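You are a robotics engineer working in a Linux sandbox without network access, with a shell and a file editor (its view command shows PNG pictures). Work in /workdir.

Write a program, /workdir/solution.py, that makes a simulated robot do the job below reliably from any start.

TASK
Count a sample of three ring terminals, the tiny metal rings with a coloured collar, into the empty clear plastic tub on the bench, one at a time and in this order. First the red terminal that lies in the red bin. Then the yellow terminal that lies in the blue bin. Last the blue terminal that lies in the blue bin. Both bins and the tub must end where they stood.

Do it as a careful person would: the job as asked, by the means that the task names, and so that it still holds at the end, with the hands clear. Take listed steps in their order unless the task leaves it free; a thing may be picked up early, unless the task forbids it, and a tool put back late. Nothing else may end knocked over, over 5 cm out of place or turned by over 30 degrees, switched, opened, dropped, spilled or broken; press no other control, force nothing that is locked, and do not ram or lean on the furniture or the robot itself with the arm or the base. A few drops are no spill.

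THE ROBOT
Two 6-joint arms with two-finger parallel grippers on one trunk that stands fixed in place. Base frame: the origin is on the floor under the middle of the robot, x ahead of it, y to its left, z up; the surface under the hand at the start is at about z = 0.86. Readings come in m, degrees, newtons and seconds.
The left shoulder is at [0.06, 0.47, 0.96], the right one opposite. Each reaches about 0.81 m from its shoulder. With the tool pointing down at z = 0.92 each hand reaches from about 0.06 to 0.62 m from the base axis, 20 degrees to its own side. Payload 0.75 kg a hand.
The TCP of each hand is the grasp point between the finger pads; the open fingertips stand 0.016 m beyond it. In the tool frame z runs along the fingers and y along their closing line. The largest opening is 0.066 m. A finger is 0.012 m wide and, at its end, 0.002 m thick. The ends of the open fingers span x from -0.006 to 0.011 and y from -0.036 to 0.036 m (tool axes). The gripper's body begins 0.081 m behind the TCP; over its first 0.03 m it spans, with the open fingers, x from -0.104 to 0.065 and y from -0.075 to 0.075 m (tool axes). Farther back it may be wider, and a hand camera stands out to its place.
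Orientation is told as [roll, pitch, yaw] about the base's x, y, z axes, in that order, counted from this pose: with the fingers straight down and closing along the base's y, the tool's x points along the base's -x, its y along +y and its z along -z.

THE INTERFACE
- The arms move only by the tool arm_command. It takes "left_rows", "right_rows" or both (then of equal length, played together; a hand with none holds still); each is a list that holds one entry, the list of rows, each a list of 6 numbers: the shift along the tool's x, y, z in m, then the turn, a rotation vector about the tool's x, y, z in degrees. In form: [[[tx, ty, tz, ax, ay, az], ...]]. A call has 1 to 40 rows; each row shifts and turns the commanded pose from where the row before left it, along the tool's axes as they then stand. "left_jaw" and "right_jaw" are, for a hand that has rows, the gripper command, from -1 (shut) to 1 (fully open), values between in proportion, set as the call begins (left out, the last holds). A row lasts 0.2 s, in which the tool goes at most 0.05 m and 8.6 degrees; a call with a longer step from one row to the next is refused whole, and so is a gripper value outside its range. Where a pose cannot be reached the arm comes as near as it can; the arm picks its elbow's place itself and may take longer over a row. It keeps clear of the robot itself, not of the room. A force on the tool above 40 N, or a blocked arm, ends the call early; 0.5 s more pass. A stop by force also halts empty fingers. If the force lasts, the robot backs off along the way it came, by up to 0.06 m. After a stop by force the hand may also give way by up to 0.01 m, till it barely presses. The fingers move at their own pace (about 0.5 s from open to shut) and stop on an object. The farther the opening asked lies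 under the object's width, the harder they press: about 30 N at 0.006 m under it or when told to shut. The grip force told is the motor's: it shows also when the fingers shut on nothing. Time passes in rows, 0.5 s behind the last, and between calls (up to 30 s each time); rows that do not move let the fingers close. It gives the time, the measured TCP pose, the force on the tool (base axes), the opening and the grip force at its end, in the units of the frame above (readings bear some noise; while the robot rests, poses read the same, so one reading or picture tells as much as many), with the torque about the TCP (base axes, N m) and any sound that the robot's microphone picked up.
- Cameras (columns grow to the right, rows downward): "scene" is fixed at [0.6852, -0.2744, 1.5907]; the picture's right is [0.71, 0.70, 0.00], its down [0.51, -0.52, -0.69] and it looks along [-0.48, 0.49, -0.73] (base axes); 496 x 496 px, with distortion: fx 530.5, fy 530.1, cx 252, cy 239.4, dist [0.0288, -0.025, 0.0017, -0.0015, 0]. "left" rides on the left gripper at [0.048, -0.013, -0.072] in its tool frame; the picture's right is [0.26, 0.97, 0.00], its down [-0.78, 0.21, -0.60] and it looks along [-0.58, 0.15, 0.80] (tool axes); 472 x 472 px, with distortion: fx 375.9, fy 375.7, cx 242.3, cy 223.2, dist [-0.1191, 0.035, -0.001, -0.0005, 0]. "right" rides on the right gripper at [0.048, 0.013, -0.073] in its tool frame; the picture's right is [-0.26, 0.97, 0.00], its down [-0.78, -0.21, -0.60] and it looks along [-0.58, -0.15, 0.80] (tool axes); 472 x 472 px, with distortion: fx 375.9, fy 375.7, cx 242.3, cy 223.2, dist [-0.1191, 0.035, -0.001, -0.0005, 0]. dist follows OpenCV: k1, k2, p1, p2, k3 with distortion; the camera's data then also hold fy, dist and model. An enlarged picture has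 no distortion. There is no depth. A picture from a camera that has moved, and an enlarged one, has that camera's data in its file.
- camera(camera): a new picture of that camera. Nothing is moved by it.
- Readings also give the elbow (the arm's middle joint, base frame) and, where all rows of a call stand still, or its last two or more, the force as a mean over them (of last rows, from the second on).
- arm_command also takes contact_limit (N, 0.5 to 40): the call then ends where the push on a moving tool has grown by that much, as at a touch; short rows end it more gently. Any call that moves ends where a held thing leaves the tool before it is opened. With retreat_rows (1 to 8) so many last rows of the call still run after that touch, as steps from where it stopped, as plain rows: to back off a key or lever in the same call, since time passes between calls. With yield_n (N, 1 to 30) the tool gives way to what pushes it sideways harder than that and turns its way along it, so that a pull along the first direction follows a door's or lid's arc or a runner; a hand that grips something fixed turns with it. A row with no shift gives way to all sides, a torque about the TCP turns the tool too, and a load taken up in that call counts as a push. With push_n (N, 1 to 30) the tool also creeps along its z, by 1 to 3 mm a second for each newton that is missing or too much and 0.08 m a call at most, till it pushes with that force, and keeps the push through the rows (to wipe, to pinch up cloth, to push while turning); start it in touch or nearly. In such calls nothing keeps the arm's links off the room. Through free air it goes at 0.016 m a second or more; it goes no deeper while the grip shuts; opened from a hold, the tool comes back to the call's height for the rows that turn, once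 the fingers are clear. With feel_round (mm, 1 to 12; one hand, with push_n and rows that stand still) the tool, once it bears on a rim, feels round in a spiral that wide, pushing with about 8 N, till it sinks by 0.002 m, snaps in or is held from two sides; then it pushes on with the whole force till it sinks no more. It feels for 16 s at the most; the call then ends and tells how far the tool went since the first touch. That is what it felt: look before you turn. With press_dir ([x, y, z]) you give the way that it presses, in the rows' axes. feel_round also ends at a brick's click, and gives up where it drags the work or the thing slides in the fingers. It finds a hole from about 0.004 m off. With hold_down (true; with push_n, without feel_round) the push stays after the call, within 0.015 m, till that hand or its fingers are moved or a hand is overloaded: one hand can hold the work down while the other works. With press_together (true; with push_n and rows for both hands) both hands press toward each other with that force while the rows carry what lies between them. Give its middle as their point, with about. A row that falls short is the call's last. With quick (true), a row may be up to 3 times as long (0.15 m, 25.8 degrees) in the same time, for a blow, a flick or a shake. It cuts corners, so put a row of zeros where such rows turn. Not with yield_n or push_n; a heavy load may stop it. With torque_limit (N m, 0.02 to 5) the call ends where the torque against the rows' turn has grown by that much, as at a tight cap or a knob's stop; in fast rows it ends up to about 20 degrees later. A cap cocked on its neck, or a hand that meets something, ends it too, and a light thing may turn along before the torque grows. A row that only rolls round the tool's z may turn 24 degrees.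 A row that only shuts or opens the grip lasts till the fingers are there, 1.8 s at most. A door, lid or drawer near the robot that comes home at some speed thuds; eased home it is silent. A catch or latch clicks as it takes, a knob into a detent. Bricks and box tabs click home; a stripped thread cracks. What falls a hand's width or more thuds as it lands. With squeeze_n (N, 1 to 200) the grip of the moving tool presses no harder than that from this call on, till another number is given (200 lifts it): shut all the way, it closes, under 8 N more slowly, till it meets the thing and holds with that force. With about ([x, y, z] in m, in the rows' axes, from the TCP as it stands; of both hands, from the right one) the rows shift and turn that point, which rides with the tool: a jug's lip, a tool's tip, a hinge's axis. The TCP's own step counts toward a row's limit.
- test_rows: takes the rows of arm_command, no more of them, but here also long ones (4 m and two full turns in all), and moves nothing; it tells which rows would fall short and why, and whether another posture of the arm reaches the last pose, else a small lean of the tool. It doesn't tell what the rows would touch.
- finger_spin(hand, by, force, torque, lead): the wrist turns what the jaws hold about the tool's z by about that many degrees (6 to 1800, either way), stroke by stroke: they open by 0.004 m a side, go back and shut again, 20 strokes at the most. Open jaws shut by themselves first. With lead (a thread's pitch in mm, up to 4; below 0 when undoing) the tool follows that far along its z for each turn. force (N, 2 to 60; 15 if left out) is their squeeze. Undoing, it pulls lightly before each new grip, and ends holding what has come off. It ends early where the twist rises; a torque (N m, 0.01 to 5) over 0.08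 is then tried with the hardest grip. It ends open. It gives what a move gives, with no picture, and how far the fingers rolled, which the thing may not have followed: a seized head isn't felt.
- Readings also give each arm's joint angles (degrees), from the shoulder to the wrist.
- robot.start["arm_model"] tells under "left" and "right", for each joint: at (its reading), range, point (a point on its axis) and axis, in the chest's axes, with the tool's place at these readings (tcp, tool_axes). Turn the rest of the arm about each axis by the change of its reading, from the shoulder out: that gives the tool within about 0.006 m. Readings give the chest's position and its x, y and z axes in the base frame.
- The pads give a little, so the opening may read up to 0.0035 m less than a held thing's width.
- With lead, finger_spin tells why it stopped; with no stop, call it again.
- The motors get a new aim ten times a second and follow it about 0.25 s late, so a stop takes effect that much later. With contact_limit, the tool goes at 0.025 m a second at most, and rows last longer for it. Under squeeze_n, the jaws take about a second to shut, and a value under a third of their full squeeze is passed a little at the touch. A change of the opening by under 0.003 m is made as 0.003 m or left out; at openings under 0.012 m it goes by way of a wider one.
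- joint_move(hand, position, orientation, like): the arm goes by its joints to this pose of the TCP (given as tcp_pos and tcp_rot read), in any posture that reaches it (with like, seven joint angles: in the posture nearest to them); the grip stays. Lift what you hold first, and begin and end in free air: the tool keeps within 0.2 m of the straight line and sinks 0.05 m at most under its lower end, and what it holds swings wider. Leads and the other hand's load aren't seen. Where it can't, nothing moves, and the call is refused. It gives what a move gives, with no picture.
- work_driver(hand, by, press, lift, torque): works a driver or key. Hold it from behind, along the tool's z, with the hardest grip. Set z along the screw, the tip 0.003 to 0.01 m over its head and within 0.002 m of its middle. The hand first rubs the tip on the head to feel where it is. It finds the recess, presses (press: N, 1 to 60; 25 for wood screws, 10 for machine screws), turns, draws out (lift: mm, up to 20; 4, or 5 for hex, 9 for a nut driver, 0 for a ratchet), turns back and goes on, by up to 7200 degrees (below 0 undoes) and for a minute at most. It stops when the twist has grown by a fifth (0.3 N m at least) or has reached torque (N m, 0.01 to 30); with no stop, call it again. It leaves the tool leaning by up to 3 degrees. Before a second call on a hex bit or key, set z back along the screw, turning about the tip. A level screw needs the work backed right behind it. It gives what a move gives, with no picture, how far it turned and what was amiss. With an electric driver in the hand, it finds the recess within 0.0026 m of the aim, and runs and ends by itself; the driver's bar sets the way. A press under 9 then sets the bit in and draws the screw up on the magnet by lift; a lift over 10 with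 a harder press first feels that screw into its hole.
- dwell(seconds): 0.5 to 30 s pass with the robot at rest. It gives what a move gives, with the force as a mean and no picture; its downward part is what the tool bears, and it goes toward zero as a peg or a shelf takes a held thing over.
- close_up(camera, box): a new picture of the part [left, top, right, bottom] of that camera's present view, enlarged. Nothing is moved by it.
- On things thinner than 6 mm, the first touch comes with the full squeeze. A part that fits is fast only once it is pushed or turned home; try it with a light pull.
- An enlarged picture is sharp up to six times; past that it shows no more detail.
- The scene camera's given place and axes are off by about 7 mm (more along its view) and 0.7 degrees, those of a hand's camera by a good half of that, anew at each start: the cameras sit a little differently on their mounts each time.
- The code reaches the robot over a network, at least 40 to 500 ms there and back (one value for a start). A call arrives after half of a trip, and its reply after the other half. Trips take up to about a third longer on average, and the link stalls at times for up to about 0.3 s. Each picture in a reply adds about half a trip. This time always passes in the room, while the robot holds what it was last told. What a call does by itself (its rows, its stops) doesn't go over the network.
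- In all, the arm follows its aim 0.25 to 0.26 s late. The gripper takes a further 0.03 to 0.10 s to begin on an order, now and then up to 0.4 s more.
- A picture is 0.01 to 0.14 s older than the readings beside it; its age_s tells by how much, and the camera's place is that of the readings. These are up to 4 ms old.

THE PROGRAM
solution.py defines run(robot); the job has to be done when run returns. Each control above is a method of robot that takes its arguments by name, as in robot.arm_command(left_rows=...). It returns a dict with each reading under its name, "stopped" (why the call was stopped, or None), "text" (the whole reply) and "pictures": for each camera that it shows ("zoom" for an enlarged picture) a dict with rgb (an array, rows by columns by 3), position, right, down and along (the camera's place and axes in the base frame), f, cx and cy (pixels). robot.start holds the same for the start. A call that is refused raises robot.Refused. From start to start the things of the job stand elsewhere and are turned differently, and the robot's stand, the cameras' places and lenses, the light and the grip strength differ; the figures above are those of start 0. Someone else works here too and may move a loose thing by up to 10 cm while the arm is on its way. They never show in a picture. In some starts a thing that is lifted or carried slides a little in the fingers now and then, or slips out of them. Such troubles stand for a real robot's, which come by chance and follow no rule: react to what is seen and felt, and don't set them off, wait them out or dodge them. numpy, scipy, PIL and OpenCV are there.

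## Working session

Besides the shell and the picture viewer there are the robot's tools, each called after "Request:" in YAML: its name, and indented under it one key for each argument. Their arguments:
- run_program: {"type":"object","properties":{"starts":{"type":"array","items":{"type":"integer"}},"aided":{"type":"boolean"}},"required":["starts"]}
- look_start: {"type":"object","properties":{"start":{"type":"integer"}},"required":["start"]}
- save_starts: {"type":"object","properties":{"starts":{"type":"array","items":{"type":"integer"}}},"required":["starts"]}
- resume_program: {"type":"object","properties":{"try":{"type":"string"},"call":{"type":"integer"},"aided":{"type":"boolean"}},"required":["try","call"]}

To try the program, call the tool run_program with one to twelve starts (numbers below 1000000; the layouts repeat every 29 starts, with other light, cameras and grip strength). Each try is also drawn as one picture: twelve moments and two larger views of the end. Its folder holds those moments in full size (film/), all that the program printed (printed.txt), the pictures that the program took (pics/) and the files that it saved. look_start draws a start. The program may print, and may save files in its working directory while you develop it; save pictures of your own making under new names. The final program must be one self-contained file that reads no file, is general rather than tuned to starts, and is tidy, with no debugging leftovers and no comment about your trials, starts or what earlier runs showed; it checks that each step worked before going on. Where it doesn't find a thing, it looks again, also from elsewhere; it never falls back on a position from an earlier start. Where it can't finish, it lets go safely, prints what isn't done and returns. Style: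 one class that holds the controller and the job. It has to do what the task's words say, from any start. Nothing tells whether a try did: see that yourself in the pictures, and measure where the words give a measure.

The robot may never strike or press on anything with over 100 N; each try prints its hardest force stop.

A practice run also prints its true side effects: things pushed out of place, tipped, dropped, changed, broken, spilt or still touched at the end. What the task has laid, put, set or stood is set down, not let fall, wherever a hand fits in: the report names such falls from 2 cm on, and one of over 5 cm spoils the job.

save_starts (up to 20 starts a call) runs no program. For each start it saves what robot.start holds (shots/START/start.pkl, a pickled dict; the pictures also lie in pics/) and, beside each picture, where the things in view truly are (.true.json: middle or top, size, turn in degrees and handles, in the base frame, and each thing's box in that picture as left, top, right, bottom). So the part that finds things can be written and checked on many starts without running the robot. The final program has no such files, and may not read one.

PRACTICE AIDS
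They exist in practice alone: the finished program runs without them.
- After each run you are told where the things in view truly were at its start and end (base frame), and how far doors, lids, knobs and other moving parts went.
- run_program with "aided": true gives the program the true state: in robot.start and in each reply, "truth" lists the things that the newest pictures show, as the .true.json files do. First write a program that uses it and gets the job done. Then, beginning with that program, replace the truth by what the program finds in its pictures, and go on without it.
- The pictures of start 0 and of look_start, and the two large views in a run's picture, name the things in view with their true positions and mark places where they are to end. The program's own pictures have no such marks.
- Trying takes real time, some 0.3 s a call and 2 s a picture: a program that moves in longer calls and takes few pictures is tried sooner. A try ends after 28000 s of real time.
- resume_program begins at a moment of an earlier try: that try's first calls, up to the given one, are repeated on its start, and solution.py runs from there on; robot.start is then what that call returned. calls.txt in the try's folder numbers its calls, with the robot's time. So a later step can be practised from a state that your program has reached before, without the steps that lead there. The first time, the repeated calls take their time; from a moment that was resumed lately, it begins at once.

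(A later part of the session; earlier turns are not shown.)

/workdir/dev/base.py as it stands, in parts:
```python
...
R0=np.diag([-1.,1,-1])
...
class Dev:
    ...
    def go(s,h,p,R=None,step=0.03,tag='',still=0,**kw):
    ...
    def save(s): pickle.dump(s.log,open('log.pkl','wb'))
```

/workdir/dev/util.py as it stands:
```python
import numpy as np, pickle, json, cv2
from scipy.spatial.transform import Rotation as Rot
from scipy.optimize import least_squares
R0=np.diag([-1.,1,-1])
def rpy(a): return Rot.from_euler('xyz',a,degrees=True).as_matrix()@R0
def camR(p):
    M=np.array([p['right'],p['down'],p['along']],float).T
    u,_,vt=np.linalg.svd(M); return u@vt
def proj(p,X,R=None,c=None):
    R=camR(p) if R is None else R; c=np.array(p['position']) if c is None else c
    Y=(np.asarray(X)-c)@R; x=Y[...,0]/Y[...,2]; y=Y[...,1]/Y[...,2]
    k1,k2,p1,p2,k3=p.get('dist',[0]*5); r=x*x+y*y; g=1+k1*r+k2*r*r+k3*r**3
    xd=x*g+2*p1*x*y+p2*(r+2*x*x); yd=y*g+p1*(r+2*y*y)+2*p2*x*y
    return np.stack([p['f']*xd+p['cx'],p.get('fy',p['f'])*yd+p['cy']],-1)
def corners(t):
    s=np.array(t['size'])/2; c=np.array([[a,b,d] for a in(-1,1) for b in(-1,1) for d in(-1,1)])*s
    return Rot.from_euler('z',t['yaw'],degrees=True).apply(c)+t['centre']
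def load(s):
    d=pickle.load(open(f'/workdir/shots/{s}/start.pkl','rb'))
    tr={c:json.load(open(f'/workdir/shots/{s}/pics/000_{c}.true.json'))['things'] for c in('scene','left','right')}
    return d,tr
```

Request:
run_program:
  starts: [1,2,3,4,5,6,7,8]
  aided: true

```text
start 1: the program ran to its end; ended at 71 s after 63 calls; force stops 0; side effects: none; picture: runs/003_start1/film.png
truly, at the start (base frame, m): ring terminal middle [0.321, 0.27, 0.867], turned -90.0 degrees; weighing tub middle [0.287, -0.013, 0.89], turned 13.0 degrees; ring terminal middle [0.32, -0.19, 0.867], turned -90.0 degrees; ring terminal middle [0.32, -0.15, 0.867], turned -90.0 degrees; blue COUNT bin middle [0.32, -0.17, 0.905], turned -90.0 degrees; red REJECTS bin middle [0.32, 0.27, 0.905], turned -90.0 degrees; sleeved busbar middle [0.485, -0.185, 0.869], turned -92.0 degrees; sleeved busbar middle [0.537, -0.185, 0.869], turned -92.0 degrees; sponge middle [0.51, -0.36, 0.876]; press lever middle [0.568, 0.344, 1.14], turned to -0.0 degrees (shut 0.0, open 70.0); test splice middle [0.477, 0.35, 0.868], turned -89.0 degrees; sleeved busbar middle [0.589, -0.185, 0.869], turned -87.0 degrees; press ram middle [0.565, 0.38, 1.015], slid to -0.0 (shut 0.0, open 0.038); oven temperature dial middle [0.675, -0.035, 0.96], turned to 0.0 degrees (shut 0.0, open 240.0)
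truly, at the end (base frame, m): ring terminal middle [0.292, -0.003, 0.867], turned -106.0 degrees; weighing tub middle [0.286, -0.012, 0.89], turned 13.0 degrees; ring terminal middle [0.277, -0.008, 0.869], turned -92.0 degrees; ring terminal middle [0.305, -0.015, 0.867], turned -79.0 degrees; red REJECTS bin middle [0.321, 0.278, 0.905], turned -90.0 degrees; blue COUNT bin middle [0.321, -0.168, 0.905], turned -90.0 degrees; test splice middle [0.477, 0.35, 0.868], turned -89.0 degrees; test splice middle [0.477, 0.5, 0.868], turned -94.0 degrees; sleeved busbar middle [0.485, -0.185, 0.869], turned -92.0 degrees; sleeved busbar middle [0.537, -0.185, 0.869], turned -92.0 degrees
truly, parts that move: press lever turns from 0 (shut) to 70 (open) degrees: -0 at the start, -0 to -0 on the way, -0 at the end; press ram slides from 0 (shut) to 38 (open) mm: -0 at the start, -0 to -0 on the way, -0 at the end; oven temperature dial turns from 0 (shut) to 240 (open) degrees: 0 at the start, 0 to 0 on the way, 0 at the end; printer switch turns from -25 (shut) to 25 (open) degrees: -25 at the start, -25 to -25 on the way, -25 at the end; print button slides from 0 (shut) to 3 (open) mm: -0 at the start, -0 to -0 on the way, -0 at the end; oven switch turns from -25 (shut) to 25 (open) degrees: -25 at the start, -25 to -25 on the way, -25 at the end; counter reset button slides from 0 (shut) to 3 (open) mm: -0 at the start, -0 to -0 on the way, -0 at the end; oven tray slides from 0 (shut) to 165 (open) mm: 0 at the start, 0 to 0 on the way, 0 at the end
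  t=17.5 tub_held: MOVED rb (array([0.32 , 0.27 , 0.905]), -90.0) -> [0.321 0.278 0.905] -90.0 tilt 0
red [0.3198, 0.2739, 0.8812] [1.7, -0.7, 16.1] w 0.0055 0.0055 0.0055 0.0055 None None None end (array([ 0.291, -0.007,  0.867]), -91.0) tub (array([ 0.286, -0.012,  0.89 ]), 13.0) []
yellow [0.3161, -0.1879, 0.8799] [1.0, 4.0, 10.6] w 0.0055 0.0055 0.0055 0.0055 None None None end (array([ 0.277, -0.009,  0.869]), -92.0) tub (array([ 0.286, -0.012,  0.89 ]), 13.0) []
  t=52.0 bin_open: MOVED blue (array([ 0.321, -0.149,  0.867]), -91.0) -> [ 0.292 -0.004  0.867] -106.0 tilt 0
  t=52.0 bin_open: MOVED blue (array([ 0.292, -0.004,  0.867]), -106.0) -> [ 0.321 -0.149  0.867] -91.0 tilt 0
  t=53.7 term_0.97: MOVED blue (array([ 0.321, -0.149,  0.867]), -91.0) -> [ 0.292 -0.004  0.867] -106.0 tilt 0
  t=53.7 term_0.97: MOVED blue (array([ 0.292, -0.004,  0.867]), -106.0) -> [ 0.321 -0.149  0.867] -91.0 tilt 0
  t=55.0 term_0.915: MOVED blue (array([ 0.321, -0.149,  0.867]), -91.0) -> [ 0.292 -0.004  0.867] -106.0 tilt 0
  t=55.0 term_0.915: MOVED blue (array([ 0.292, -0.004,  0.867]), -106.0) -> [ 0.321 -0.149  0.867] -91.0 tilt 0
  t=56.9 term_low: MOVED blue (array([ 0.321, -0.149,  0.867]), -91.0) -> [ 0.292 -0.004  0.867] -106.0 tilt 0
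  t=56.9 term_low: MOVED blue (array([ 0.292, -0.004,  0.867]), -106.0) -> [ 0.321 -0.149  0.867] -91.0 tilt 0
blue [0.318, -0.1484, 0.8802] [2.7, 3.7, 10.4] w 0.0055 0.0055 0.0055 0.0055 None None None end (array([ 0.305, -0.015,  0.867]), -79.0) tub (array([ 0.286, -0.012,  0.89 ]), 13.0) []

start 2: the program ran to its end; ended at 77 s after 63 calls; force stops 0; side effects: none; picture: runs/003_start2/film.png
truly, at the start (base frame, m): ring terminal middle [0.37, 0.27, 0.867], turned -90.0 degrees; weighing tub middle [0.331, 0.0, 0.89], turned -90.0 degrees; ring terminal middle [0.37, -0.19, 0.867], turned -90.0 degrees; ring terminal middle [0.37, -0.15, 0.867], turned -90.0 degrees; blue COUNT bin middle [0.37, -0.17, 0.905], turned -90.0 degrees; red REJECTS bin middle [0.37, 0.27, 0.905], turned -90.0 degrees; sleeved busbar middle [0.535, -0.185, 0.869], turned -92.0 degrees; sleeved busbar middle [0.587, -0.185, 0.869], turned -92.0 degrees; press lever middle [0.618, 0.344, 1.14], turned to -0.0 degrees (shut 0.0, open 70.0); test splice middle [0.527, 0.35, 0.868], turned -89.0 degrees; press ram middle [0.615, 0.38, 1.015], slid to -0.0 (shut 0.0, open 0.038); sleeved busbar middle [0.639, -0.185, 0.869], turned -87.0 degrees; sponge middle [0.56, -0.36, 0.876]
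truly, at the end (base frame, m): ring terminal middle [0.344, 0.002, 0.867], turned -95.0 degrees; weighing tub middle [0.331, -0.006, 0.89], turned -90.0 degrees; ring terminal middle [0.348, -0.01, 0.867], turned -93.0 degrees; ring terminal middle [0.369, -0.16, 0.867], turned -89.0 degrees; red REJECTS bin middle [0.369, 0.28, 0.905], turned -90.0 degrees; blue COUNT bin middle [0.369, -0.18, 0.905], turned -89.0 degrees; test splice middle [0.527, 0.35, 0.868], turned -89.0 degrees; test splice middle [0.527, 0.5, 0.868], turned -94.0 degrees; sleeved busbar middle [0.535, -0.185, 0.869], turned -92.0 degrees; sleeved busbar middle [0.587, -0.185, 0.869], turned -92.0 degrees
truly, parts that move: press lever turns from 0 (shut) to 70 (open) degrees: -0 at the start, -0 to -0 on the way, -0 at the end; press ram slides from 0 (shut) to 38 (open) mm: -0 at the start, -0 to -0 on the way, -0 at the end; printer switch turns from -25 (shut) to 25 (open) degrees: -25 at the start, -25 to -25 on the way, -25 at the end; counter reset button slides from 0 (shut) to 3 (open) mm: -0 at the start, -0 to -0 on the way, -0 at the end; oven tray slides from 0 (shut) to 165 (open) mm: 0 at the start, 0 to 0 on the way, 0 at the end; oven temperature dial turns from 0 (shut) to 240 (open) degrees: 0 at the start, 0 to 0 on the way, 0 at the end; oven switch turns from -25 (shut) to 25 (open) degrees: -25 at the start, -25 to -25 on the way, -25 at the end; print button slides from 0 (shut) to 3 (open) mm: -0 at the start, -0 to -0 on the way, -0 at the end
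  t=12.9 term_low: MOVED red (array([0.37 , 0.27 , 0.867]), -90.0) -> [0.374 0.274 0.867] -99.0 tilt 0
  t=19.6 tub_held: MOVED rb (array([0.37 , 0.27 , 0.905]), -90.0) -> [0.369 0.28  0.905] -90.0 tilt 0
red [0.3673, 0.2761, 0.8802] [2.7, -0.3, 14.8] w 0.0054 0.0054 0.0054 0.0054 None None None end (array([0.344, 0.009, 0.867]), -96.0) tub (array([0.331, 0.   , 0.89 ]), -90.0) []
  t=47.2 tub_held: MOVED bb (array([ 0.37 , -0.17 ,  0.905]), -90.0) -> [ 0.369 -0.18   0.905] -89.0 tilt 0
yellow [0.3692, -0.1937, 0.8818] [4.0, 1.9, 12.5] w 0.0054 0.0054 0.0054 0.0054 None None None end (array([ 0.369, -0.16 ,  0.867]), -89.0) tub (array([0.33 , 0.001, 0.89 ]), -90.0) []
  t=56.8 bin_open: MOVED blue (array([ 0.371, -0.15 ,  0.867]), -90.0) -> [ 0.322 -0.008  0.867] -92.0 tilt 0
  t=67.5 tub_held: MOVED tub (array([0.331, 0.001, 0.89 ]), -90.0) -> [ 0.331 -0.006  0.89 ] -90.0 tilt 0
blue [0.3204, -0.0123, 0.8827] [5.3, 9.4, 13.4] w 0.0054 0.0054 0.0054 0.0054 None None None end (array([ 0.348, -0.01 ,  0.867]), -93.0) tub (array([ 0.331, -0.006,  0.89 ]), -90.0) []

start 3: the program ran to its end; ended at 77 s after 63 calls; force stops 0; side effects: none; picture: runs/003_start3/film.png
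truly, at the start (base frame, m): ring terminal middle [0.321, 0.22, 0.867], turned -90.0 degrees; weighing tub middle [0.279, 0.016, 0.89], turned -103.0 degrees; ring terminal middle [0.32, -0.24, 0.867], turned -90.0 degrees; ring terminal middle [0.32, -0.2, 0.867], turned -90.0 degrees; blue COUNT bin middle [0.32, -0.22, 0.905], turned -90.0 degrees; red REJECTS bin middle [0.32, 0.22, 0.905], turned -90.0 degrees; sleeved busbar middle [0.485, -0.235, 0.869], turned -92.0 degrees; press lever middle [0.568, 0.294, 1.14], turned to -0.0 degrees (shut 0.0, open 70.0); sleeved busbar middle [0.537, -0.235, 0.869], turned -92.0 degrees; test splice middle [0.477, 0.3, 0.868], turned -89.0 degrees; press ram middle [0.565, 0.33, 1.015], slid to -0.0 (shut 0.0, open 0.038); sleeved busbar middle [0.589, -0.235, 0.869], turned -87.0 degrees; oven temperature dial middle [0.675, -0.085, 0.96], turned to 0.0 degrees (shut 0.0, open 240.0)
truly, at the end (base frame, m): ring terminal middle [0.286, 0.019, 0.867], turned -90.0 degrees; weighing tub middle [0.281, 0.014, 0.89], turned -103.0 degrees; ring terminal middle [0.27, 0.004, 0.867], turned -99.0 degrees; ring terminal middle [0.322, -0.19, 0.867], turned -90.0 degrees; red REJECTS bin middle [0.32, 0.22, 0.905], turned -90.0 degrees; test splice middle [0.477, 0.3, 0.868], turned -89.0 degrees; blue COUNT bin middle [0.321, -0.209, 0.905], turned -90.0 degrees; sleeved busbar middle [0.485, -0.235, 0.869], turned -92.0 degrees
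truly, parts that move: press lever turns from 0 (shut) to 70 (open) degrees: -0 at the start, -0 to -0 on the way, -0 at the end; press ram slides from 0 (shut) to 38 (open) mm: -0 at the start, -0 to -0 on the way, -0 at the end; oven temperature dial turns from 0 (shut) to 240 (open) degrees: 0 at the start, 0 to 0 on the way, 0 at the end; printer switch turns from -25 (shut) to 25 (open) degrees: -25 at the start, -25 to -25 on the way, -25 at the end; print button slides from 0 (shut) to 3 (open) mm: -0 at the start, -0 to -0 on the way, -0 at the end; oven switch turns from -25 (shut) to 25 (open) degrees: -25 at the start, -25 to -25 on the way, -25 at the end; oven tray slides from 0 (shut) to 165 (open) mm: 0 at the start, 0 to 0 on the way, 0 at the end
red [0.317, 0.2174, 0.8807] [1.4, -2.1, 6.2] w 0.0057 0.0057 0.0057 0.0057 None None None end (array([0.284, 0.018, 0.867]), -82.0) tub (array([0.279, 0.016, 0.89 ]), -103.0) []
  t=46.6 tub_held: MOVED bb (array([ 0.32 , -0.22 ,  0.905]), -90.0) -> [ 0.321 -0.209  0.905] -90.0 tilt 0
yellow [0.3192, -0.2442, 0.8794] [2.9, 0.6, 17.4] w 0.0057 0.0057 0.0057 0.0057 None None None end (array([ 0.322, -0.19 ,  0.867]), -90.0) tub (array([0.279, 0.016, 0.89 ]), -103.0) []
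  t=56.2 bin_open: MOVED blue (array([ 0.32 , -0.2  ,  0.867]), -90.0) -> [0.269 0.01  0.867] -97.0 tilt 0
  t=62.4 term_low: MOVED blue (array([0.269, 0.01 , 0.867]), -97.0) -> [0.284 0.022 0.869] -87.0 tilt 36
  t=62.4 term_low: MOVED blue (array([0.284, 0.022, 0.869]), -87.0) -> [0.269 0.01  0.867] -97.0 tilt 0
blue [0.2667, 0.0084, 0.884] [3.2, 9.3, 11.4] w 0.0 0.0 0.0 0.0 None None None end (array([0.27 , 0.004, 0.867]), -99.0) tub (array([0.281, 0.014, 0.89 ]), -103.0) []

start 4: the program ran to its end; ended at 64 s after 63 calls; force stops 1, the hardest at 44 N; side effects: blue bin was pushed out of place; picture: runs/003_start4/film.png
truly, at the start (base frame, m): ring terminal middle [0.371, 0.22, 0.867], turned -90.0 degrees; weighing tub middle [0.319, 0.04, 0.89], turned -98.0 degrees; ring terminal middle [0.37, -0.24, 0.867], turned -90.0 degrees; ring terminal middle [0.37, -0.2, 0.867], turned -90.0 degrees; blue COUNT bin middle [0.37, -0.22, 0.905], turned -90.0 degrees; red REJECTS bin middle [0.37, 0.22, 0.905], turned -90.0 degrees; sleeved busbar middle [0.535, -0.235, 0.869], turned -92.0 degrees; press lever middle [0.618, 0.294, 1.14], turned to -0.0 degrees (shut 0.0, open 70.0); sleeved busbar middle [0.587, -0.235, 0.869], turned -92.0 degrees; test splice middle [0.527, 0.3, 0.868], turned -89.0 degrees; press ram middle [0.615, 0.33, 1.015], slid to -0.0 (shut 0.0, open 0.038)
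truly, at the end (base frame, m): ring terminal middle [0.323, 0.037, 0.867], turned -92.0 degrees; weighing tub middle [0.319, 0.041, 0.89], turned -98.0 degrees; ring terminal middle [0.337, 0.03, 0.928], turned -89.0 degrees; ring terminal middle [0.336, 0.071, 0.928], turned -88.0 degrees; blue COUNT bin middle [0.334, 0.057, 0.966], turned -88.0 degrees; red REJECTS bin middle [0.37, 0.219, 0.905], turned -90.0 degrees; test splice middle [0.527, 0.3, 0.868], turned -89.0 degrees; sleeved busbar middle [0.535, -0.235, 0.869], turned -92.0 degrees
truly, parts that move: press lever turns from 0 (shut) to 70 (open) degrees: -0 at the start, -0 to -0 on the way, -0 at the end; press ram slides from 0 (shut) to 38 (open) mm: -0 at the start, -0 to -0 on the way, -0 at the end; printer switch turns from -25 (shut) to 25 (open) degrees: -25 at the start, -25 to -25 on the way, -25 at the end; oven tray slides from 0 (shut) to 165 (open) mm: 0 at the start, 0 to 0 on the way, 0 at the end; counter reset button slides from 0 (shut) to 3 (open) mm: -0 at the start, -0 to -0 on the way, -0 at the end; oven temperature dial turns from 0 (shut) to 240 (open) degrees: 0 at the start, 0 to 0 on the way, 0 at the end; oven switch turns from -25 (shut) to 25 (open) degrees: -25 at the start, -25 to -25 on the way, -25 at the end; print button slides from 0 (shut) to 3 (open) mm: -0 at the start, -0 to -0 on the way, -0 at the end
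red [0.3676, 0.2185, 0.8804] [2.8, 0.4, 12.7] w 0.0054 0.0054 0.0054 0.0054 None None None end (array([0.323, 0.036, 0.867]), -92.0) tub (array([0.319, 0.04 , 0.89 ]), -98.0) []
  t=38.8 tub_held: MOVED bb (array([ 0.37 , -0.22 ,  0.905]), -90.0) -> [0.321 0.064 1.033] -90.0 tilt 8
  t=40.0 tub_held2: MOVED bb (array([0.321, 0.064, 1.033]), -90.0) -> [0.32  0.063 0.967] -88.0 tilt 2
yellow [0.3796, -0.285, 0.8812] [5.8, 2.4, 14.9] w 0.0032 0.0024 0.0024 0.0027 None None stopped in row 5 (right hand): the force on the tool passed its limit at 44 N (the readings are from after the stop); the commanded pose is now the measured one end (array([0.324, 0.078, 0.928]), -89.0) tub (array([0.319, 0.041, 0.89 ]), -98.0) []
  t=46.9 bin_open: MOVED blue (array([ 0.37 , -0.2  ,  0.867]), -90.0) -> [0.324 0.038 0.928] -90.0 tilt 0
  t=56.2 tub_held: MOVED bb (array([0.322, 0.062, 0.966]), -88.0) -> [0.316 0.051 1.096] -92.0 tilt 3
  t=57.4 tub_held2: MOVED bb (array([0.316, 0.051, 1.096]), -92.0) -> [0.325 0.067 1.029] -89.0 tilt 2
  t=61.9 released: MOVED bb (array([0.325, 0.067, 1.029]), -89.0) -> [0.334 0.057 0.966] -88.0 tilt 0
blue [0.3506, -0.0083, 0.9417] [5.9, 6.8, 12.9] w 0.0024 0.0024 0.0024 0.0024 None None None end (array([0.336, 0.071, 0.928]), -88.0) tub (array([0.319, 0.041, 0.89 ]), -98.0) []
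STOP  stopped in row 5 (right hand): the force on the tool passed its limit at 44 N (the readings are from after the stop); the commanded pose is now the measured one t: 41.7
left_tcp_pos: [0.3306, 0.2978, 1.1161]
left_tcp_rot: [-0.2, 0.6, 0.2]
left_force: [3.9, -2.3, 3.3]
left_torque: [0.09, 0.09, 0.01]
left_gripper_width: 0.0656
left_finger_force: 0.0
left_joint

start 5: the program ran to its end; ended at 65 s after 63 calls; force stops 0; side effects: tub was pushed out of place; picture: runs/003_start5/film.png
truly, at the start (base frame, m): ring terminal middle [0.32, 0.22, 0.867], turned -90.0 degrees; weighing tub middle [0.259, 0.047, 0.89], turned -19.0 degrees; ring terminal middle [0.32, -0.24, 0.867], turned -90.0 degrees; ring terminal middle [0.32, -0.2, 0.867], turned -90.0 degrees; red REJECTS bin middle [0.32, 0.22, 0.905], turned -90.0 degrees; blue COUNT bin middle [0.32, -0.22, 0.905], turned -90.0 degrees; press lever middle [0.568, 0.294, 1.14], turned to -0.0 degrees (shut 0.0, open 70.0); sleeved busbar middle [0.485, -0.235, 0.869], turned -92.0 degrees; test splice middle [0.477, 0.3, 0.868], turned -89.0 degrees; press ram middle [0.565, 0.33, 1.015], slid to -0.0 (shut 0.0, open 0.038); sleeved busbar middle [0.537, -0.235, 0.869], turned -92.0 degrees; sponge middle [0.51, -0.41, 0.876]; sleeved busbar middle [0.589, -0.235, 0.869], turned -87.0 degrees
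truly, at the end (base frame, m): ring terminal middle [0.258, -0.004, 0.867], turned -110.0 degrees; weighing tub middle [0.25, -0.004, 0.89], turned -36.0 degrees; ring terminal middle [0.319, -0.263, 0.867], turned -81.0 degrees; press lever middle [0.568, 0.294, 1.14], turned to -0.0 degrees (shut 0.0, open 70.0); red REJECTS bin middle [0.321, 0.229, 0.905], turned -90.0 degrees; press ram middle [0.565, 0.33, 1.015], slid to -0.0 (shut 0.0, open 0.038); blue COUNT bin middle [0.323, -0.252, 0.905], turned -95.0 degrees; sleeved busbar middle [0.485, -0.235, 0.869], turned -92.0 degrees
truly, parts that move: press lever turns from 0 (shut) to 70 (open) degrees: -0 at the start, -0 to -0 on the way, -0 at the end; press ram slides from 0 (shut) to 38 (open) mm: -0 at the start, -0 to -0 on the way, -0 at the end; printer switch turns from -25 (shut) to 25 (open) degrees: -25 at the start, -25 to -25 on the way, -25 at the end; print button slides from 0 (shut) to 3 (open) mm: -0 at the start, -0 to -0 on the way, -0 at the end; oven temperature dial turns from 0 (shut) to 240 (open) degrees: 0 at the start, 0 to 0 on the way, 0 at the end; counter reset button slides from 0 (shut) to 3 (open) mm: -0 at the start, -0 to -0 on the way, -0 at the end; oven tray slides from 0 (shut) to 165 (open) mm: 0 at the start, 0 to 0 on the way, 0 at the end; oven switch turns from -25 (shut) to 25 (open) degrees: -25 at the start, -25 to -25 on the way, -25 at the end
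y([0.268, 0.053, 0.867]), -90.0) tub (array([0.259, 0.048, 0.89 ]), -18.0) []
  t=31.4 term_0.915: MOVED yellow (array([ 0.32 , -0.24 ,  0.867]), -90.0) -> [ 0.32  -0.258  0.867] -92.0 tilt 0
  t=31.4 term_0.915: MOVED yellow (array([ 0.32 , -0.258,  0.867]), -92.0) -> [ 0.322 -0.218  0.867] -94.0 tilt 0
  t=31.4 term_0.915: MOVED bb (array([ 0.32 , -0.22 ,  0.905]), -90.0) -> [ 0.32  -0.24   0.905] -93.0 tilt 0
  t=33.1 term_low: MOVED yellow (array([ 0.322, -0.218,  0.867]), -94.0) -> [ 0.321 -0.259  0.867] -93.0 tilt 0
  t=33.1 term_low: MOVED yellow (array([ 0.321, -0.259,  0.867]), -93.0) -> [ 0.322 -0.22   0.867] -95.0 tilt 0
  t=45.0 released: MOVED tub (array([0.259, 0.048, 0.89 ]), -18.0) -> [0.25  0.013 0.89 ] -26.0 tilt 0
yellow [0.3346, -0.2558, 0.8797] [-4.1, -5.1, 10.2] w 0.0 0.0 0.0 0.0 None None None end (array([ 0.322, -0.218,  0.867]), -95.0) tub (array([0.25 , 0.013, 0.89 ]), -26.0) []
  t=47.4 bin_open: MOVED blue (array([ 0.32 , -0.2  ,  0.867]), -90.0) -> [0.258 0.016 0.867] -98.0 tilt 0
  t=47.4 bin_open: MOVED blue (array([0.258, 0.016, 0.867]), -98.0) -> [ 0.318 -0.254  0.867] -83.0 tilt 0
  t=49.1 term_0.97: MOVED blue (array([ 0.318, -0.254,  0.867]), -83.0) -> [0.258 0.016 0.867] -98.0 tilt 0
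  t=49.1 term_0.97: MOVED blue (array([0.258, 0.016, 0.867]), -98.0) -> [ 0.318 -0.254  0.867] -83.0 tilt 0
  t=50.2 term_0.915: MOVED blue (array([ 0.318, -0.254,  0.867]), -83.0) -> [0.258 0.016 0.867] -98.0 tilt 0
  t=50.2 term_0.915: MOVED blue (array([0.258, 0.016, 0.867]), -98.0) -> [ 0.318 -0.266  0.867] -85.0 tilt 0
  t=50.2 term_0.915: MOVED blue (array([ 0.318, -0.266,  0.867]), -85.0) -> [ 0.324 -0.23   0.867] -95.0 tilt 0
  t=50.2 term_0.915: MOVED bb (array([ 0.321, -0.24 ,  0.905]), -93.0) -> [ 0.322 -0.254  0.905] -95.0 tilt 0
  t=51.9 term_low: MOVED blue (array([ 0.324, -0.23 ,  0.867]), -95.0) -> [0.258 0.016 0.867] -98.0 tilt 0
  t=51.9 term_low: MOVED blue (array([0.258, 0.016, 0.867]), -98.0) -> [ 0.318 -0.267  0.867] -86.0 tilt 0
  t=51.9 term_low: MOVED blue (array([ 0.318, -0.267,  0.867]), -86.0) -> [ 0.324 -0.231  0.867] -95.0 tilt 0
  t=57.5 tub_held: MOVED bb (array([ 0.322, -0.255,  0.905]), -95.0) -> [ 0.323 -0.252  0.905] -95.0 tilt 0
  t=63.6 released: MOVED tub (array([0.25 , 0.013, 0.89 ]), -26.0) -> [ 0.25  -0.004  0.89 ] -36.0 tilt 0
blue [0.3353, -0.27, 0.8798] [-7.7, -8.1, 10.8] w 0.0 0.0 0.0 0.0 None None None end (array([ 0.325, -0.228,  0.867]), -95.0) tub (array([ 0.25 , -0.004,  0.89 ]), -36.0) []

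start 6: the program ran to its end; ended at 73 s after 63 calls; force stops 0; side effects: none; picture: runs/003_start6/film.png
truly, at the start (base frame, m): ring terminal middle [0.421, 0.22, 0.867], turned -90.0 degrees; weighing tub middle [0.397, 0.039, 0.89], turned 18.0 degrees; ring terminal middle [0.42, -0.24, 0.867], turned -90.0 degrees; ring terminal middle [0.42, -0.2, 0.867], turned -90.0 degrees; blue COUNT bin middle [0.42, -0.22, 0.905], turned -90.0 degrees; red REJECTS bin middle [0.42, 0.22, 0.905], turned -90.0 degrees; sleeved busbar middle [0.585, -0.235, 0.869], turned -92.0 degrees; sleeved busbar middle [0.637, -0.235, 0.869], turned -92.0 degrees
truly, at the end (base frame, m): ring terminal middle [0.48, 0.213, 0.867], turned -98.0 degrees; weighing tub middle [0.397, 0.044, 0.89], turned 15.0 degrees; ring terminal middle [0.421, -0.224, 0.867], turned -89.0 degrees; ring terminal middle [0.42, -0.184, 0.867], turned -89.0 degrees; blue COUNT bin middle [0.42, -0.199, 0.905], turned -88.0 degrees; red REJECTS bin middle [0.428, 0.206, 0.905], turned -90.0 degrees; sleeved busbar middle [0.585, -0.235, 0.869], turned -92.0 degrees; sleeved busbar middle [0.637, -0.235, 0.869], turned -92.0 degrees
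truly, parts that move: press lever turns from 0 (shut) to 70 (open) degrees: -0 at the start, -0 to -0 on the way, -0 at the end; press ram slides from 0 (shut) to 38 (open) mm: -0 at the start, -0 to -0 on the way, -0 at the end; counter reset button slides from 0 (shut) to 3 (open) mm: -0 at the start, -0 to -0 on the way, -0 at the end; oven tray slides from 0 (shut) to 165 (open) mm: 0 at the start, 0 to 0 on the way, 0 at the end; oven temperature dial turns from 0 (shut) to 240 (open) degrees: 0 at the start, 0 to 0 on the way, 0 at the end; oven switch turns from -25 (shut) to 25 (open) degrees: -25 at the start, -25 to -25 on the way, -25 at the end; printer switch turns from -25 (shut) to 25 (open) degrees: -25 at the start, -25 to -25 on the way, -25 at the end; digital scale tare button slides from 0 (shut) to 2 (open) mm: -0 at the start, -0 to -0 on the way, -0 at the end
  t=8.8 term_0.915: MOVED red (array([0.421, 0.22 , 0.867]), -90.0) -> [0.461 0.225 0.867] -98.0 tilt 0
  t=10.9 term_low: MOVED red (array([0.461, 0.225, 0.867]), -98.0) -> [0.477 0.226 0.867] -99.0 tilt 0
  t=10.9 term_low: MOVED rb (array([0.42 , 0.22 , 0.905]), -90.0) -> [0.425 0.219 0.905] -90.0 tilt 0
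  t=16.6 tub_held: MOVED rb (array([0.425, 0.219, 0.905]), -90.0) -> [0.428 0.206 0.905] -90.0 tilt 0
red [0.4529, 0.223, 0.88] [-17.0, 8.2, 9.2] w 0.0 0.0 0.0 0.0 None None None end (array([0.48 , 0.213, 0.867]), -98.0) tub (array([0.397, 0.039, 0.89 ]), 18.0) []
  t=37.4 term_low: MOVED yellow (array([ 0.421, -0.238,  0.867]), -90.0) -> [ 0.421 -0.231  0.867] -89.0 tilt 0
  t=37.4 term_low: MOVED yellow (array([ 0.421, -0.231,  0.867]), -89.0) -> [ 0.42  -0.191  0.867] -89.0 tilt 0
  t=37.4 term_low: MOVED bb (array([ 0.42 , -0.218,  0.905]), -90.0) -> [ 0.42  -0.208  0.905] -89.0 tilt 0
  t=50.0 released: MOVED tub (array([0.397, 0.039, 0.89 ]), 18.0) -> [0.397 0.044 0.89 ] 15.0 tilt 0
yellow [0.422, -0.3229, 0.8829] [2.8, 0.6, 7.5] w 0.0 0.0 0.0 0.0 None None None end (array([ 0.42 , -0.191,  0.867]), -89.0) tub (array([0.397, 0.044, 0.89 ]), 15.0) []
  t=52.7 bin_open: MOVED blue (array([ 0.42 , -0.198,  0.867]), -90.0) -> [ 0.421 -0.231  0.867] -89.0 tilt 0
  t=57.7 term_low: MOVED blue (array([ 0.421, -0.23 ,  0.867]), -89.0) -> [ 0.421 -0.224  0.867] -89.0 tilt 0
  t=57.7 term_low: MOVED blue (array([ 0.421, -0.224,  0.867]), -89.0) -> [ 0.42  -0.184  0.867] -89.0 tilt 0
  t=57.7 term_low: MOVED bb (array([ 0.42 , -0.207,  0.905]), -89.0) -> [ 0.42  -0.199  0.905] -88.0 tilt 0
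blue [0.4209, -0.3142, 0.8826] [4.0, 1.1, 7.5] w 0.0 0.0 0.0 0.0 None None None end (array([ 0.42 , -0.184,  0.867]), -89.0) tub (array([0.397, 0.044, 0.89 ]), 15.0) []

start 7: the program ran to its end; ended at 65 s after 63 calls; force stops 0; side effects: none; picture: runs/003_start7/film.png
truly, at the start (base frame, m): ring terminal middle [0.371, 0.27, 0.867], turned -90.0 degrees; weighing tub middle [0.322, -0.008, 0.89], turned -12.0 degrees; ring terminal middle [0.37, -0.19, 0.867], turned -90.0 degrees; ring terminal middle [0.37, -0.15, 0.867], turned -90.0 degrees; blue COUNT bin middle [0.37, -0.17, 0.905], turned -90.0 degrees; red REJECTS bin middle [0.37, 0.27, 0.905], turned -90.0 degrees; sleeved busbar middle [0.535, -0.185, 0.869], turned -92.0 degrees; sleeved busbar middle [0.587, -0.185, 0.869], turned -92.0 degrees; press lever middle [0.618, 0.344, 1.14], turned to -0.0 degrees (shut 0.0, open 70.0); test splice middle [0.527, 0.35, 0.868], turned -89.0 degrees; sponge middle [0.56, -0.36, 0.876]; press ram middle [0.615, 0.38, 1.015], slid to -0.0 (shut 0.0, open 0.038); sleeved busbar middle [0.639, -0.185, 0.869], turned -87.0 degrees
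truly, at the end (base frame, m): ring terminal middle [0.323, 0.004, 0.867], turned -87.0 degrees; weighing tub middle [0.32, -0.005, 0.89], turned -4.0 degrees; ring terminal middle [0.315, -0.014, 0.867], turned -90.0 degrees; ring terminal middle [0.338, -0.008, 0.868], turned -118.0 degrees; red REJECTS bin middle [0.371, 0.278, 0.905], turned -90.0 degrees; press lever middle [0.618, 0.344, 1.14], turned to -0.0 degrees (shut 0.0, open 70.0); blue COUNT bin middle [0.37, -0.169, 0.905], turned -90.0 degrees; test splice middle [0.527, 0.35, 0.868], turned -89.0 degrees; sleeved busbar middle [0.535, -0.185, 0.869], turned -92.0 degrees; sleeved busbar middle [0.587, -0.185, 0.869], turned -92.0 degrees
truly, parts that move: press lever turns from 0 (shut) to 70 (open) degrees: -0 at the start, -0 to -0 on the way, -0 at the end; press ram slides from 0 (shut) to 38 (open) mm: -0 at the start, -0 to -0 on the way, -0 at the end; printer switch turns from -25 (shut) to 25 (open) degrees: -25 at the start, -25 to -25 on the way, -25 at the end; counter reset button slides from 0 (shut) to 3 (open) mm: -0 at the start, -0 to -0 on the way, -0 at the end; oven tray slides from 0 (shut) to 165 (open) mm: 0 at the start, 0 to 0 on the way, 0 at the end; oven temperature dial turns from 0 (shut) to 240 (open) degrees: 0 at the start, 0 to 0 on the way, 0 at the end; oven switch turns from -25 (shut) to 25 (open) degrees: -25 at the start, -25 to -25 on the way, -25 at the end
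  t=16.5 tub_held: MOVED rb (array([0.37 , 0.27 , 0.905]), -90.0) -> [0.371 0.278 0.905] -90.0 tilt 0
  t=22.6 released: MOVED tub (array([ 0.322, -0.008,  0.89 ]), -12.0) -> [ 0.324 -0.003  0.89 ] -9.0 tilt 0
red [0.3689, 0.2806, 0.8812] [3.5, -1.4, 13.5] w 0.0054 0.0054 0.0054 0.0054 None None None end (array([0.326, 0.006, 0.867]), -91.0) tub (array([ 0.324, -0.003,  0.89 ]), -9.0) []
  t=46.1 released: MOVED tub (array([ 0.324, -0.003,  0.89 ]), -9.0) -> [ 0.32  -0.005  0.89 ] -4.0 tilt 0
yellow [0.3663, -0.1884, 0.8792] [2.8, 0.8, 8.6] w 0.0054 0.0054 0.0054 0.0054 None None None end (array([ 0.315, -0.014,  0.867]), -90.0) tub (array([ 0.32 , -0.005,  0.89 ]), -4.0) []
  t=48.0 bin_open: MOVED blue (array([ 0.371, -0.15 ,  0.867]), -90.0) -> [0.323 0.004 0.867] -87.0 tilt 0
  t=48.0 bin_open: MOVED blue (array([0.323, 0.004, 0.867]), -87.0) -> [ 0.371 -0.15   0.867] -90.0 tilt 0
  t=49.5 term_0.97: MOVED blue (array([ 0.371, -0.15 ,  0.867]), -90.0) -> [0.323 0.004 0.867] -87.0 tilt 0
  t=49.5 term_0.97: MOVED blue (array([0.323, 0.004, 0.867]), -87.0) -> [ 0.371 -0.15   0.867] -90.0 tilt 0
  t=50.5 term_0.915: MOVED blue (array([ 0.371, -0.15 ,  0.867]), -90.0) -> [0.323 0.004 0.867] -87.0 tilt 0
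  t=50.5 term_0.915: MOVED blue (array([0.323, 0.004, 0.867]), -87.0) -> [ 0.371 -0.15   0.867] -90.0 tilt 0
  t=52.2 term_low: MOVED blue (array([ 0.371, -0.15 ,  0.867]), -90.0) -> [0.323 0.004 0.867] -87.0 tilt 0
  t=52.2 term_low: MOVED blue (array([0.323, 0.004, 0.867]), -87.0) -> [ 0.371 -0.15   0.867] -90.0 tilt 0
blue [0.3668, -0.1484, 0.8795] [0.7, 1.6, 5.6] w 0.0054 0.0054 0.0054 0.0054 None None None end (array([ 0.338, -0.008,  0.868]), -118.0) tub (array([ 0.32 , -0.005,  0.89 ]), -4.0) []

start 8: the program ran to its end; ended at 73 s after 63 calls; force stops 1, the hardest at 44 N; side effects: blue bin was pushed out of place; picture: runs/003_start8/film.png
truly, at the start (base frame, m): ring terminal middle [0.371, 0.22, 0.867], turned -90.0 degrees; weighing tub middle [0.293, 0.043, 0.89], turned 75.0 degrees; ring terminal middle [0.37, -0.24, 0.867], turned -90.0 degrees; ring terminal middle [0.37, -0.2, 0.867], turned -90.0 degrees; blue COUNT bin middle [0.37, -0.22, 0.905], turned -90.0 degrees; red REJECTS bin middle [0.37, 0.22, 0.905], turned -90.0 degrees; sleeved busbar middle [0.535, -0.235, 0.869], turned -92.0 degrees; sleeved busbar middle [0.587, -0.235, 0.869], turned -92.0 degrees; sponge middle [0.56, -0.41, 0.876]; press lever middle [0.618, 0.294, 1.14], turned to -0.0 degrees (shut 0.0, open 70.0); test splice middle [0.527, 0.3, 0.868], turned -89.0 degrees; sleeved busbar middle [0.639, -0.235, 0.869], turned -87.0 degrees; press ram middle [0.615, 0.33, 1.015], slid to -0.0 (shut 0.0, open 0.038)
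truly, at the end (base frame, m): ring terminal middle [0.297, 0.038, 0.867], turned -88.0 degrees; weighing tub middle [0.293, 0.044, 0.89], turned 75.0 degrees; ring terminal middle [0.31, 0.049, 0.928], turned -94.0 degrees; ring terminal middle [0.313, 0.091, 0.928], turned -93.0 degrees; blue COUNT bin middle [0.31, 0.073, 0.966], turned -93.0 degrees; red REJECTS bin middle [0.37, 0.223, 0.905], turned -92.0 degrees; test splice middle [0.527, 0.3, 0.868], turned -89.0 degrees; test splice middle [0.527, 0.45, 0.868], turned -94.0 degrees; sleeved busbar middle [0.535, -0.235, 0.869], turned -92.0 degrees; sleeved busbar middle [0.587, -0.235, 0.869], turned -92.0 degrees
truly, parts that move: press lever turns from 0 (shut) to 70 (open) degrees: -0 at the start, -0 to -0 on the way, -0 at the end; press ram slides from 0 (shut) to 38 (open) mm: -0 at the start, -0 to -0 on the way, -0 at the end; printer switch turns from -25 (shut) to 25 (open) degrees: -25 at the start, -25 to -25 on the way, -25 at the end; oven tray slides from 0 (shut) to 165 (open) mm: 0 at the start, 0 to 0 on the way, 0 at the end; oven switch turns from -25 (shut) to 25 (open) degrees: -25 at the start, -25 to -25 on the way, -25 at the end; oven temperature dial turns from 0 (shut) to 240 (open) degrees: 0 at the start, 0 to 0 on the way, 0 at the end
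red [0.368, 0.2183, 0.8799] [4.2, -2.4, 10.6] w 0.0059 0.0059 0.0059 0.0059 None None None end (array([0.297, 0.037, 0.867]), -88.0) tub (array([0.293, 0.043, 0.89 ]), 75.0) []
  t=43.8 tub_held: MOVED bb (array([ 0.37 , -0.22 ,  0.905]), -90.0) -> [0.303 0.067 1.032] -93.0 tilt 5
  t=45.4 tub_held2: MOVED bb (array([0.303, 0.067, 1.032]), -93.0) -> [0.304 0.066 0.966] -93.0 tilt 0
  t=50.6 released: MOVED bb (array([0.304, 0.066, 0.966]), -93.0) -> [0.303 0.069 0.966] -94.0 tilt 0
yellow [0.3811, -0.2806, 0.8803] [2.0, 0.5, 6.3] w 0.0028 0.0028 0.0025 0.0028 None None stopped in row 5 (right hand): the force on the tool passed its limit at 44 N (the readings are from after the stop); the commanded pose is now the measured one end (array([0.305, 0.089, 0.928]), -94.0) tub (array([0.293, 0.044, 0.89 ]), 75.0) []
  t=53.4 bin_open: MOVED blue (array([ 0.37 , -0.2  ,  0.867]), -90.0) -> [0.303 0.047 0.928] -95.0 tilt 0
  t=64.3 tub_held: MOVED bb (array([0.303, 0.07 , 0.966]), -94.0) -> [0.292 0.065 1.069] -93.0 tilt 4
  t=64.3 tub_held: MOVED rb (array([0.37 , 0.219, 0.905]), -90.0) -> [0.37  0.223 0.905] -92.0 tilt 0
  t=65.9 tub_held2: MOVED bb (array([0.292, 0.065, 1.069]), -93.0) -> [0.293 0.067 0.999] -93.0 tilt 4
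  t=71.2 released: MOVED bb (array([0.293, 0.067, 0.999]), -93.0) -> [0.31  0.073 0.966] -93.0 tilt 0
blue [0.3277, 0.0092, 0.9382] [8.5, 15.9, 15.5] w 0.0028 0.0028 0.0028 0.0028 None None None end (array([0.313, 0.091, 0.928]), -93.0) tub (array([0.293, 0.044, 0.89 ]), 75.0) []
STOP  stopped in row 5 (right hand): the force on the tool passed its limit at 44 N (the readings are from after the stop); the commanded pose is now the measured one t: 47.5
left_tcp_pos: [0.3319, 0.2976, 1.1174]
left_tcp_rot: [-0.4, 0.5, 0.1]
left_force: [4.2, -1.4, 5.6]
left_torque: [0.09, 0.38, 0.0]
left_gripper_width: 0.0661
left_finger_force: 0.0
left_joint a
```

```bash
cd /workdir/dev; cat > a2.py <<'E'
from util import *
import sys
L=pickle.load(open(sys.argv[1]+'/log.pkl','rb'))
for tag,r in L[1:int(sys.argv[2])]:
    if 'left_tcp_pos' in r:
        ex=[l for l in r['text'].split('\n') if not l.startswith(('left_','right_','t:','chest','left joints','right joints'))]
        print(r['t'],r['left_tcp_pos'],r['left_tcp_rot'],r['right_tcp_pos'],r['right_tcp_rot'],r['stopped'],ex)
E
python3 a2.py ../runs/003_start6 36 | cut -c1-400; head -12 ../runs/003_start6/calls.txt | cut -c1-200
```

```text
1.6 [0.2773, 0.0864, 1.1065] [0.8, 0.3, 0.1] [0.3341, -0.2971, 1.1159] [-0.4, 1.0, -0.1] None []
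3.1 [0.3156, 0.0385, 1.1025] [-0.4, -0.3, -0.1] [0.3338, -0.2981, 1.1156] [-0.2, 0.9, 0.1] None []
5.5 [0.3523, 0.2171, 1.0543] [0.3, 0.7, -0.1] [0.3336, -0.2983, 1.1155] [-0.2, 0.9, 0.1] None []
7.5 [0.4139, 0.2204, 0.9765] [-0.6, -0.4, -0.1] [0.3334, -0.2984, 1.1154] [-0.2, 0.9, 0.1] None []
8.8 [0.4175, 0.2185, 0.9234] [-0.8, -0.7, -0.1] [0.3333, -0.2985, 1.1154] [-0.2, 0.9, 0.0] None []
10.9 [0.4529, 0.223, 0.88] [-0.6, -0.3, -0.1] [0.3332, -0.2986, 1.1157] [-0.2, 0.9, 0.0] None []
12.9 [0.4551, 0.2245, 0.8794] [-0.9, -0.3, -0.2] [0.3331, -0.2987, 1.1157] [-0.2, 0.8, 0.0] None []
14.5 [0.456, 0.2232, 1.0024] [0.4, 2.0, -0.4] [0.333, -0.2988, 1.1158] [-0.1, 0.8, 0.0] None []
16.6 [0.3977, 0.0413, 1.02] [-0.1, 0.5, -0.2] [0.3329, -0.2989, 1.1159] [-0.1, 0.8, 0.0] None []
18.2 [0.3973, 0.0403, 0.9328] [1.4, 1.6, 0.1] [0.3328, -0.299, 1.116] [-0.1, 0.8, 0.0] None []
20.1 [0.3993, 0.0371, 0.8877] [-0.4, 0.1, 0.2] [0.3327, -0.299, 1.1161] [-0.1, 0.8, 0.0] None []
22.0 [0.3996, 0.0369, 0.8873] [-0.4, 0.0, 0.2] [0.3328, -0.299, 1.1161] [-0.1, 0.7, 0.0] None []
23.7 [0.3969, 0.0399, 1.0176] [0.2, 0.5, -0.1] [0.3327, -0.2991, 1.1162] [-0.1, 0.7, 0.0] None []
26.7 [0.3339, 0.283, 1.1159] [-0.1, 0.3, -0.1] [0.3326, -0.2991, 1.1164] [0.0, 0.7, 0.0] None []
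29.4 [0.333, 0.2841, 1.1158] [0.0, 0.4, 0.0] [0.3221, -0.0486, 1.1056] [-0.2, 0.0, 0.2] None ['right hand out of reach, approached as far as the arm can: row 10 (row 10: the arm is stretched; short by 0.029 m and 0.0 degrees)']
32.4 [0.3326, 0.2844, 1.1158] [0.0, 0.4, 0.0] [0.3549, -0.3245, 1.0601] [-0.1, 0.9, 0.1] None []
34.1 [0.3326, 0.2844, 1.1156] [0.0, 0.4, 0.0] [0.4163, -0.3241, 0.9798] [0.6, -0.2, 0.1] None []
35.4 [0.3325, 0.2846, 1.1156] [0.0, 0.5, 0.0] [0.4186, -0.324, 0.9283] [0.8, -0.8, 0.0] None []
37.4 [0.3323, 0.2847, 1.1157] [0.0, 0.5, 0.0] [0.422, -0.3229, 0.8829] [0.7, -0.7, -0.1] None []
39.3 [0.3322, 0.2849, 1.1157] [0.0, 0.5, 0.0] [0.421, -0.3226, 0.8817] [0.6, -0.5, -0.1] None []
41.0 [0.3319, 0.2851, 1.116] [0.0, 0.5, 0.0] [0.4181, -0.3235, 1.0109] [-0.3, 1.9, 0.0] None []
1 1.6 s arm_command
2 3.1 s arm_command
3 3.3 s camera
4 5.5 s arm_command
5 5.7 s camera
6 6.0 s camera
7 7.5 s arm_command
8 7.7 s camera
9 8.8 s arm_command
10 9.0 s camera
11 10.9 s arm_command
12 11.1 s camera
```

```bash
cd /workdir; cat > dev/p3.py <<'E'
def run(robot):
    d=Dev(robot); d.show=lambda *a:None
    d.go('left',[0.25,0.36,1.12],R0)
    h='right'; d.go(h,[0.36,-0.12,1.12],R0,jaw=-0.5)
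    S=robot.start['pictures']['scene']; c=np.array(S['position'])
    P=np.array([0.46,0.0,1.10])
    z=P-[0.06,-0.47,1.1]; z/=np.linalg.norm(z)
    v=P-0.07*z-c; v/=np.linalg.norm(v); z=z-v*(z@v); z/=np.linalg.norm(z)
    M=np.array([S['right'],S['down'],S['along']])
    for name,x in (('x',v),('y',np.cross(v,z)),('mx',-v)):
        R=np.array([x,np.cross(z,x),z]).T
        e=Rot.from_matrix(R@R0).as_euler('xyz',degrees=True)
        try: d.last=robot.joint_move(hand=h,position=list(map(float,P)),orientation=list(map(float,e)))
        except robot.Refused as ex: print(ex); continue
        u=M@(P-0.06*z-c); u=u[:2]/u[2]*S['f']+[S['cx'],S['cy']]
        r=robot.close_up(camera='scene',box=[int(u[0]-100),int(u[1]-100),int(u[0]+100),int(u[1]+100)])
        r['state']={k:v for k,v in d.last.items() if k not in('pictures','text')}; d.log.append((name,r))
        print(name,d.last['right_tcp_pos'],d.last['right_tcp_rot'],e.round(1),{k:(v if k!='rgb' else v.shape) for k,v in r['pictures']['zoom'].items() if k in('f','cx','cy','rgb','dist')})
    d.save()
E
cat dev/base.py dev/p3.py > solution.py
```

```text
(no output)
```

Request:
run_program:
  starts: [2]
  aided: true

```text
start 2: the program ran to its end; ended at 13 s after 8 calls; force stops 0; side effects: none; picture: runs/004_start2/film.png
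truly, at the start (base frame, m): ring terminal middle [0.37, 0.27, 0.867], turned -90.0 degrees; weighing tub middle [0.331, 0.0, 0.89], turned -90.0 degrees; ring terminal middle [0.37, -0.19, 0.867], turned -90.0 degrees; ring terminal middle [0.37, -0.15, 0.867], turned -90.0 degrees; blue COUNT bin middle [0.37, -0.17, 0.905], turned -90.0 degrees; red REJECTS bin middle [0.37, 0.27, 0.905], turned -90.0 degrees; sleeved busbar middle [0.535, -0.185, 0.869], turned -92.0 degrees; sleeved busbar middle [0.587, -0.185, 0.869], turned -92.0 degrees; press lever middle [0.618, 0.344, 1.14], turned to -0.0 degrees (shut 0.0, open 70.0); test splice middle [0.527, 0.35, 0.868], turned -89.0 degrees; press ram middle [0.615, 0.38, 1.015], slid to -0.0 (shut 0.0, open 0.038); sleeved busbar middle [0.639, -0.185, 0.869], turned -87.0 degrees; sponge middle [0.56, -0.36, 0.876]
truly, at the end (base frame, m): ring terminal middle [0.37, 0.27, 0.867], turned -90.0 degrees; weighing tub middle [0.331, 0.0, 0.89], turned -90.0 degrees; ring terminal middle [0.37, -0.19, 0.867], turned -90.0 degrees; ring terminal middle [0.37, -0.15, 0.867], turned -90.0 degrees; blue COUNT bin middle [0.37, -0.17, 0.905], turned -90.0 degrees; red REJECTS bin middle [0.37, 0.27, 0.905], turned -90.0 degrees; sleeved busbar middle [0.535, -0.185, 0.869], turned -92.0 degrees; oven temperature dial middle [0.725, -0.035, 0.96], turned to 0.0 degrees (shut 0.0, open 240.0); oven switch middle [0.729, -0.062, 0.902], turned to -25.0 degrees (shut -25.0, open 25.0); press lever middle [0.618, 0.344, 1.14], turned to -0.0 degrees (shut 0.0, open 70.0); oven tray middle [0.77, 0.127, 0.925], slid to 0.0 (shut 0.0, open 0.165); test splice middle [0.527, 0.35, 0.868], turned -89.0 degrees; press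 ram middle [0.615, 0.38, 1.015], slid to -0.0 (shut 0.0, open 0.038); test splice middle [0.527, 0.5, 0.868], turned -94.0 degrees; shrink oven middle [0.86, 0.08, 0.955], turned -90.0 degrees
truly, parts that move: press lever turns from 0 (shut) to 70 (open) degrees: -0 at the start, -0 to -0 on the way, -0 at the end; press ram slides from 0 (shut) to 38 (open) mm: -0 at the start, -0 to -0 on the way, -0 at the end; oven temperature dial turns from 0 (shut) to 240 (open) degrees: 0 at the start, 0 to 0 on the way, 0 at the end; oven switch turns from -25 (shut) to 25 (open) degrees: -25 at the start, -25 to -25 on the way, -25 at the end; oven tray slides from 0 (shut) to 165 (open) mm: 0 at the start, 0 to 0 on the way, 0 at the end
x [0.4643, 0.0041, 1.0724] [64.7, -82.1, -15.4] [ 87.1 -82.6 -37.5] {'f': 1308.2, 'cx': 227.9, 'cy': -84.4, 'rgb': (496, 496, 3)}
y [0.4636, 0.0044, 1.0743] [-87.1, -7.6, 139.4] [-89.6  -7.4 139.6] {'f': 1308.2, 'cx': 227.9, 'cy': -84.4, 'rgb': (496, 496, 3)}
mx [0.4631, 0.0044, 1.0743] [-69.1, 81.9, 160.5] [-87.1  82.6 142.5] {'f': 1308.2, 'cx': 227.9, 'cy': -84.4, 'rgb': (496, 496, 3)}
```

```bash
cd /workdir/dev; cat > a3.py <<'E'
from util import *
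L=pickle.load(open('../runs/004_start2/log.pkl','rb'))
out=[]
for tag,r in L:
    if tag in('x','y','mx'):
        p=r['pictures']['zoom']; st=r['state']; R=rpy(st['right_tcp_rot']); t=np.array(st['right_tcp_pos'])
        a=np.linspace(-0.125,0.125,600); b=np.linspace(-0.19,0.04,552)
        A,B=np.meshgrid(a,b); ax=R[:,0] if tag=='y' else R[:,1]
        X=t+A[...,None]*ax+B[...,None]*R[:,2]
        u=proj(p,X).astype(np.float32); im=cv2.remap(p['rgb'][...,::-1],u[...,0],u[...,1],cv2.INTER_LINEAR)
        im=(255*(im/255.)**0.55).astype(np.uint8)
        for g in np.arange(-0.12,0.121,0.02):
            x=int((g+0.125)/0.25*599); cv2.line(im,(x,0),(x,551),(0,200,255) if abs(g)<1e-6 else (0,120,0),1); cv2.putText(im,str(round(g*1000)),(x-10,545),0,0.35,(0,0,255))
        for g in np.arange(-0.18,0.041,0.02):
            y=int((g+0.19)/0.23*551); cv2.line(im,(0,y),(599,y),(0,200,255) if abs(g)<1e-6 else (0,120,0),1); cv2.putText(im,str(round(g*1000)),(2,y),0,0.35,(0,0,255))
        out.append(im); print(np.linalg.norm(t-p['position']))
cv2.imwrite('../m.png',np.hstack(out))
E
python3 a3.py
```

```text
0.7219652969499296
0.7201560247613014
0.7201711254972668
```

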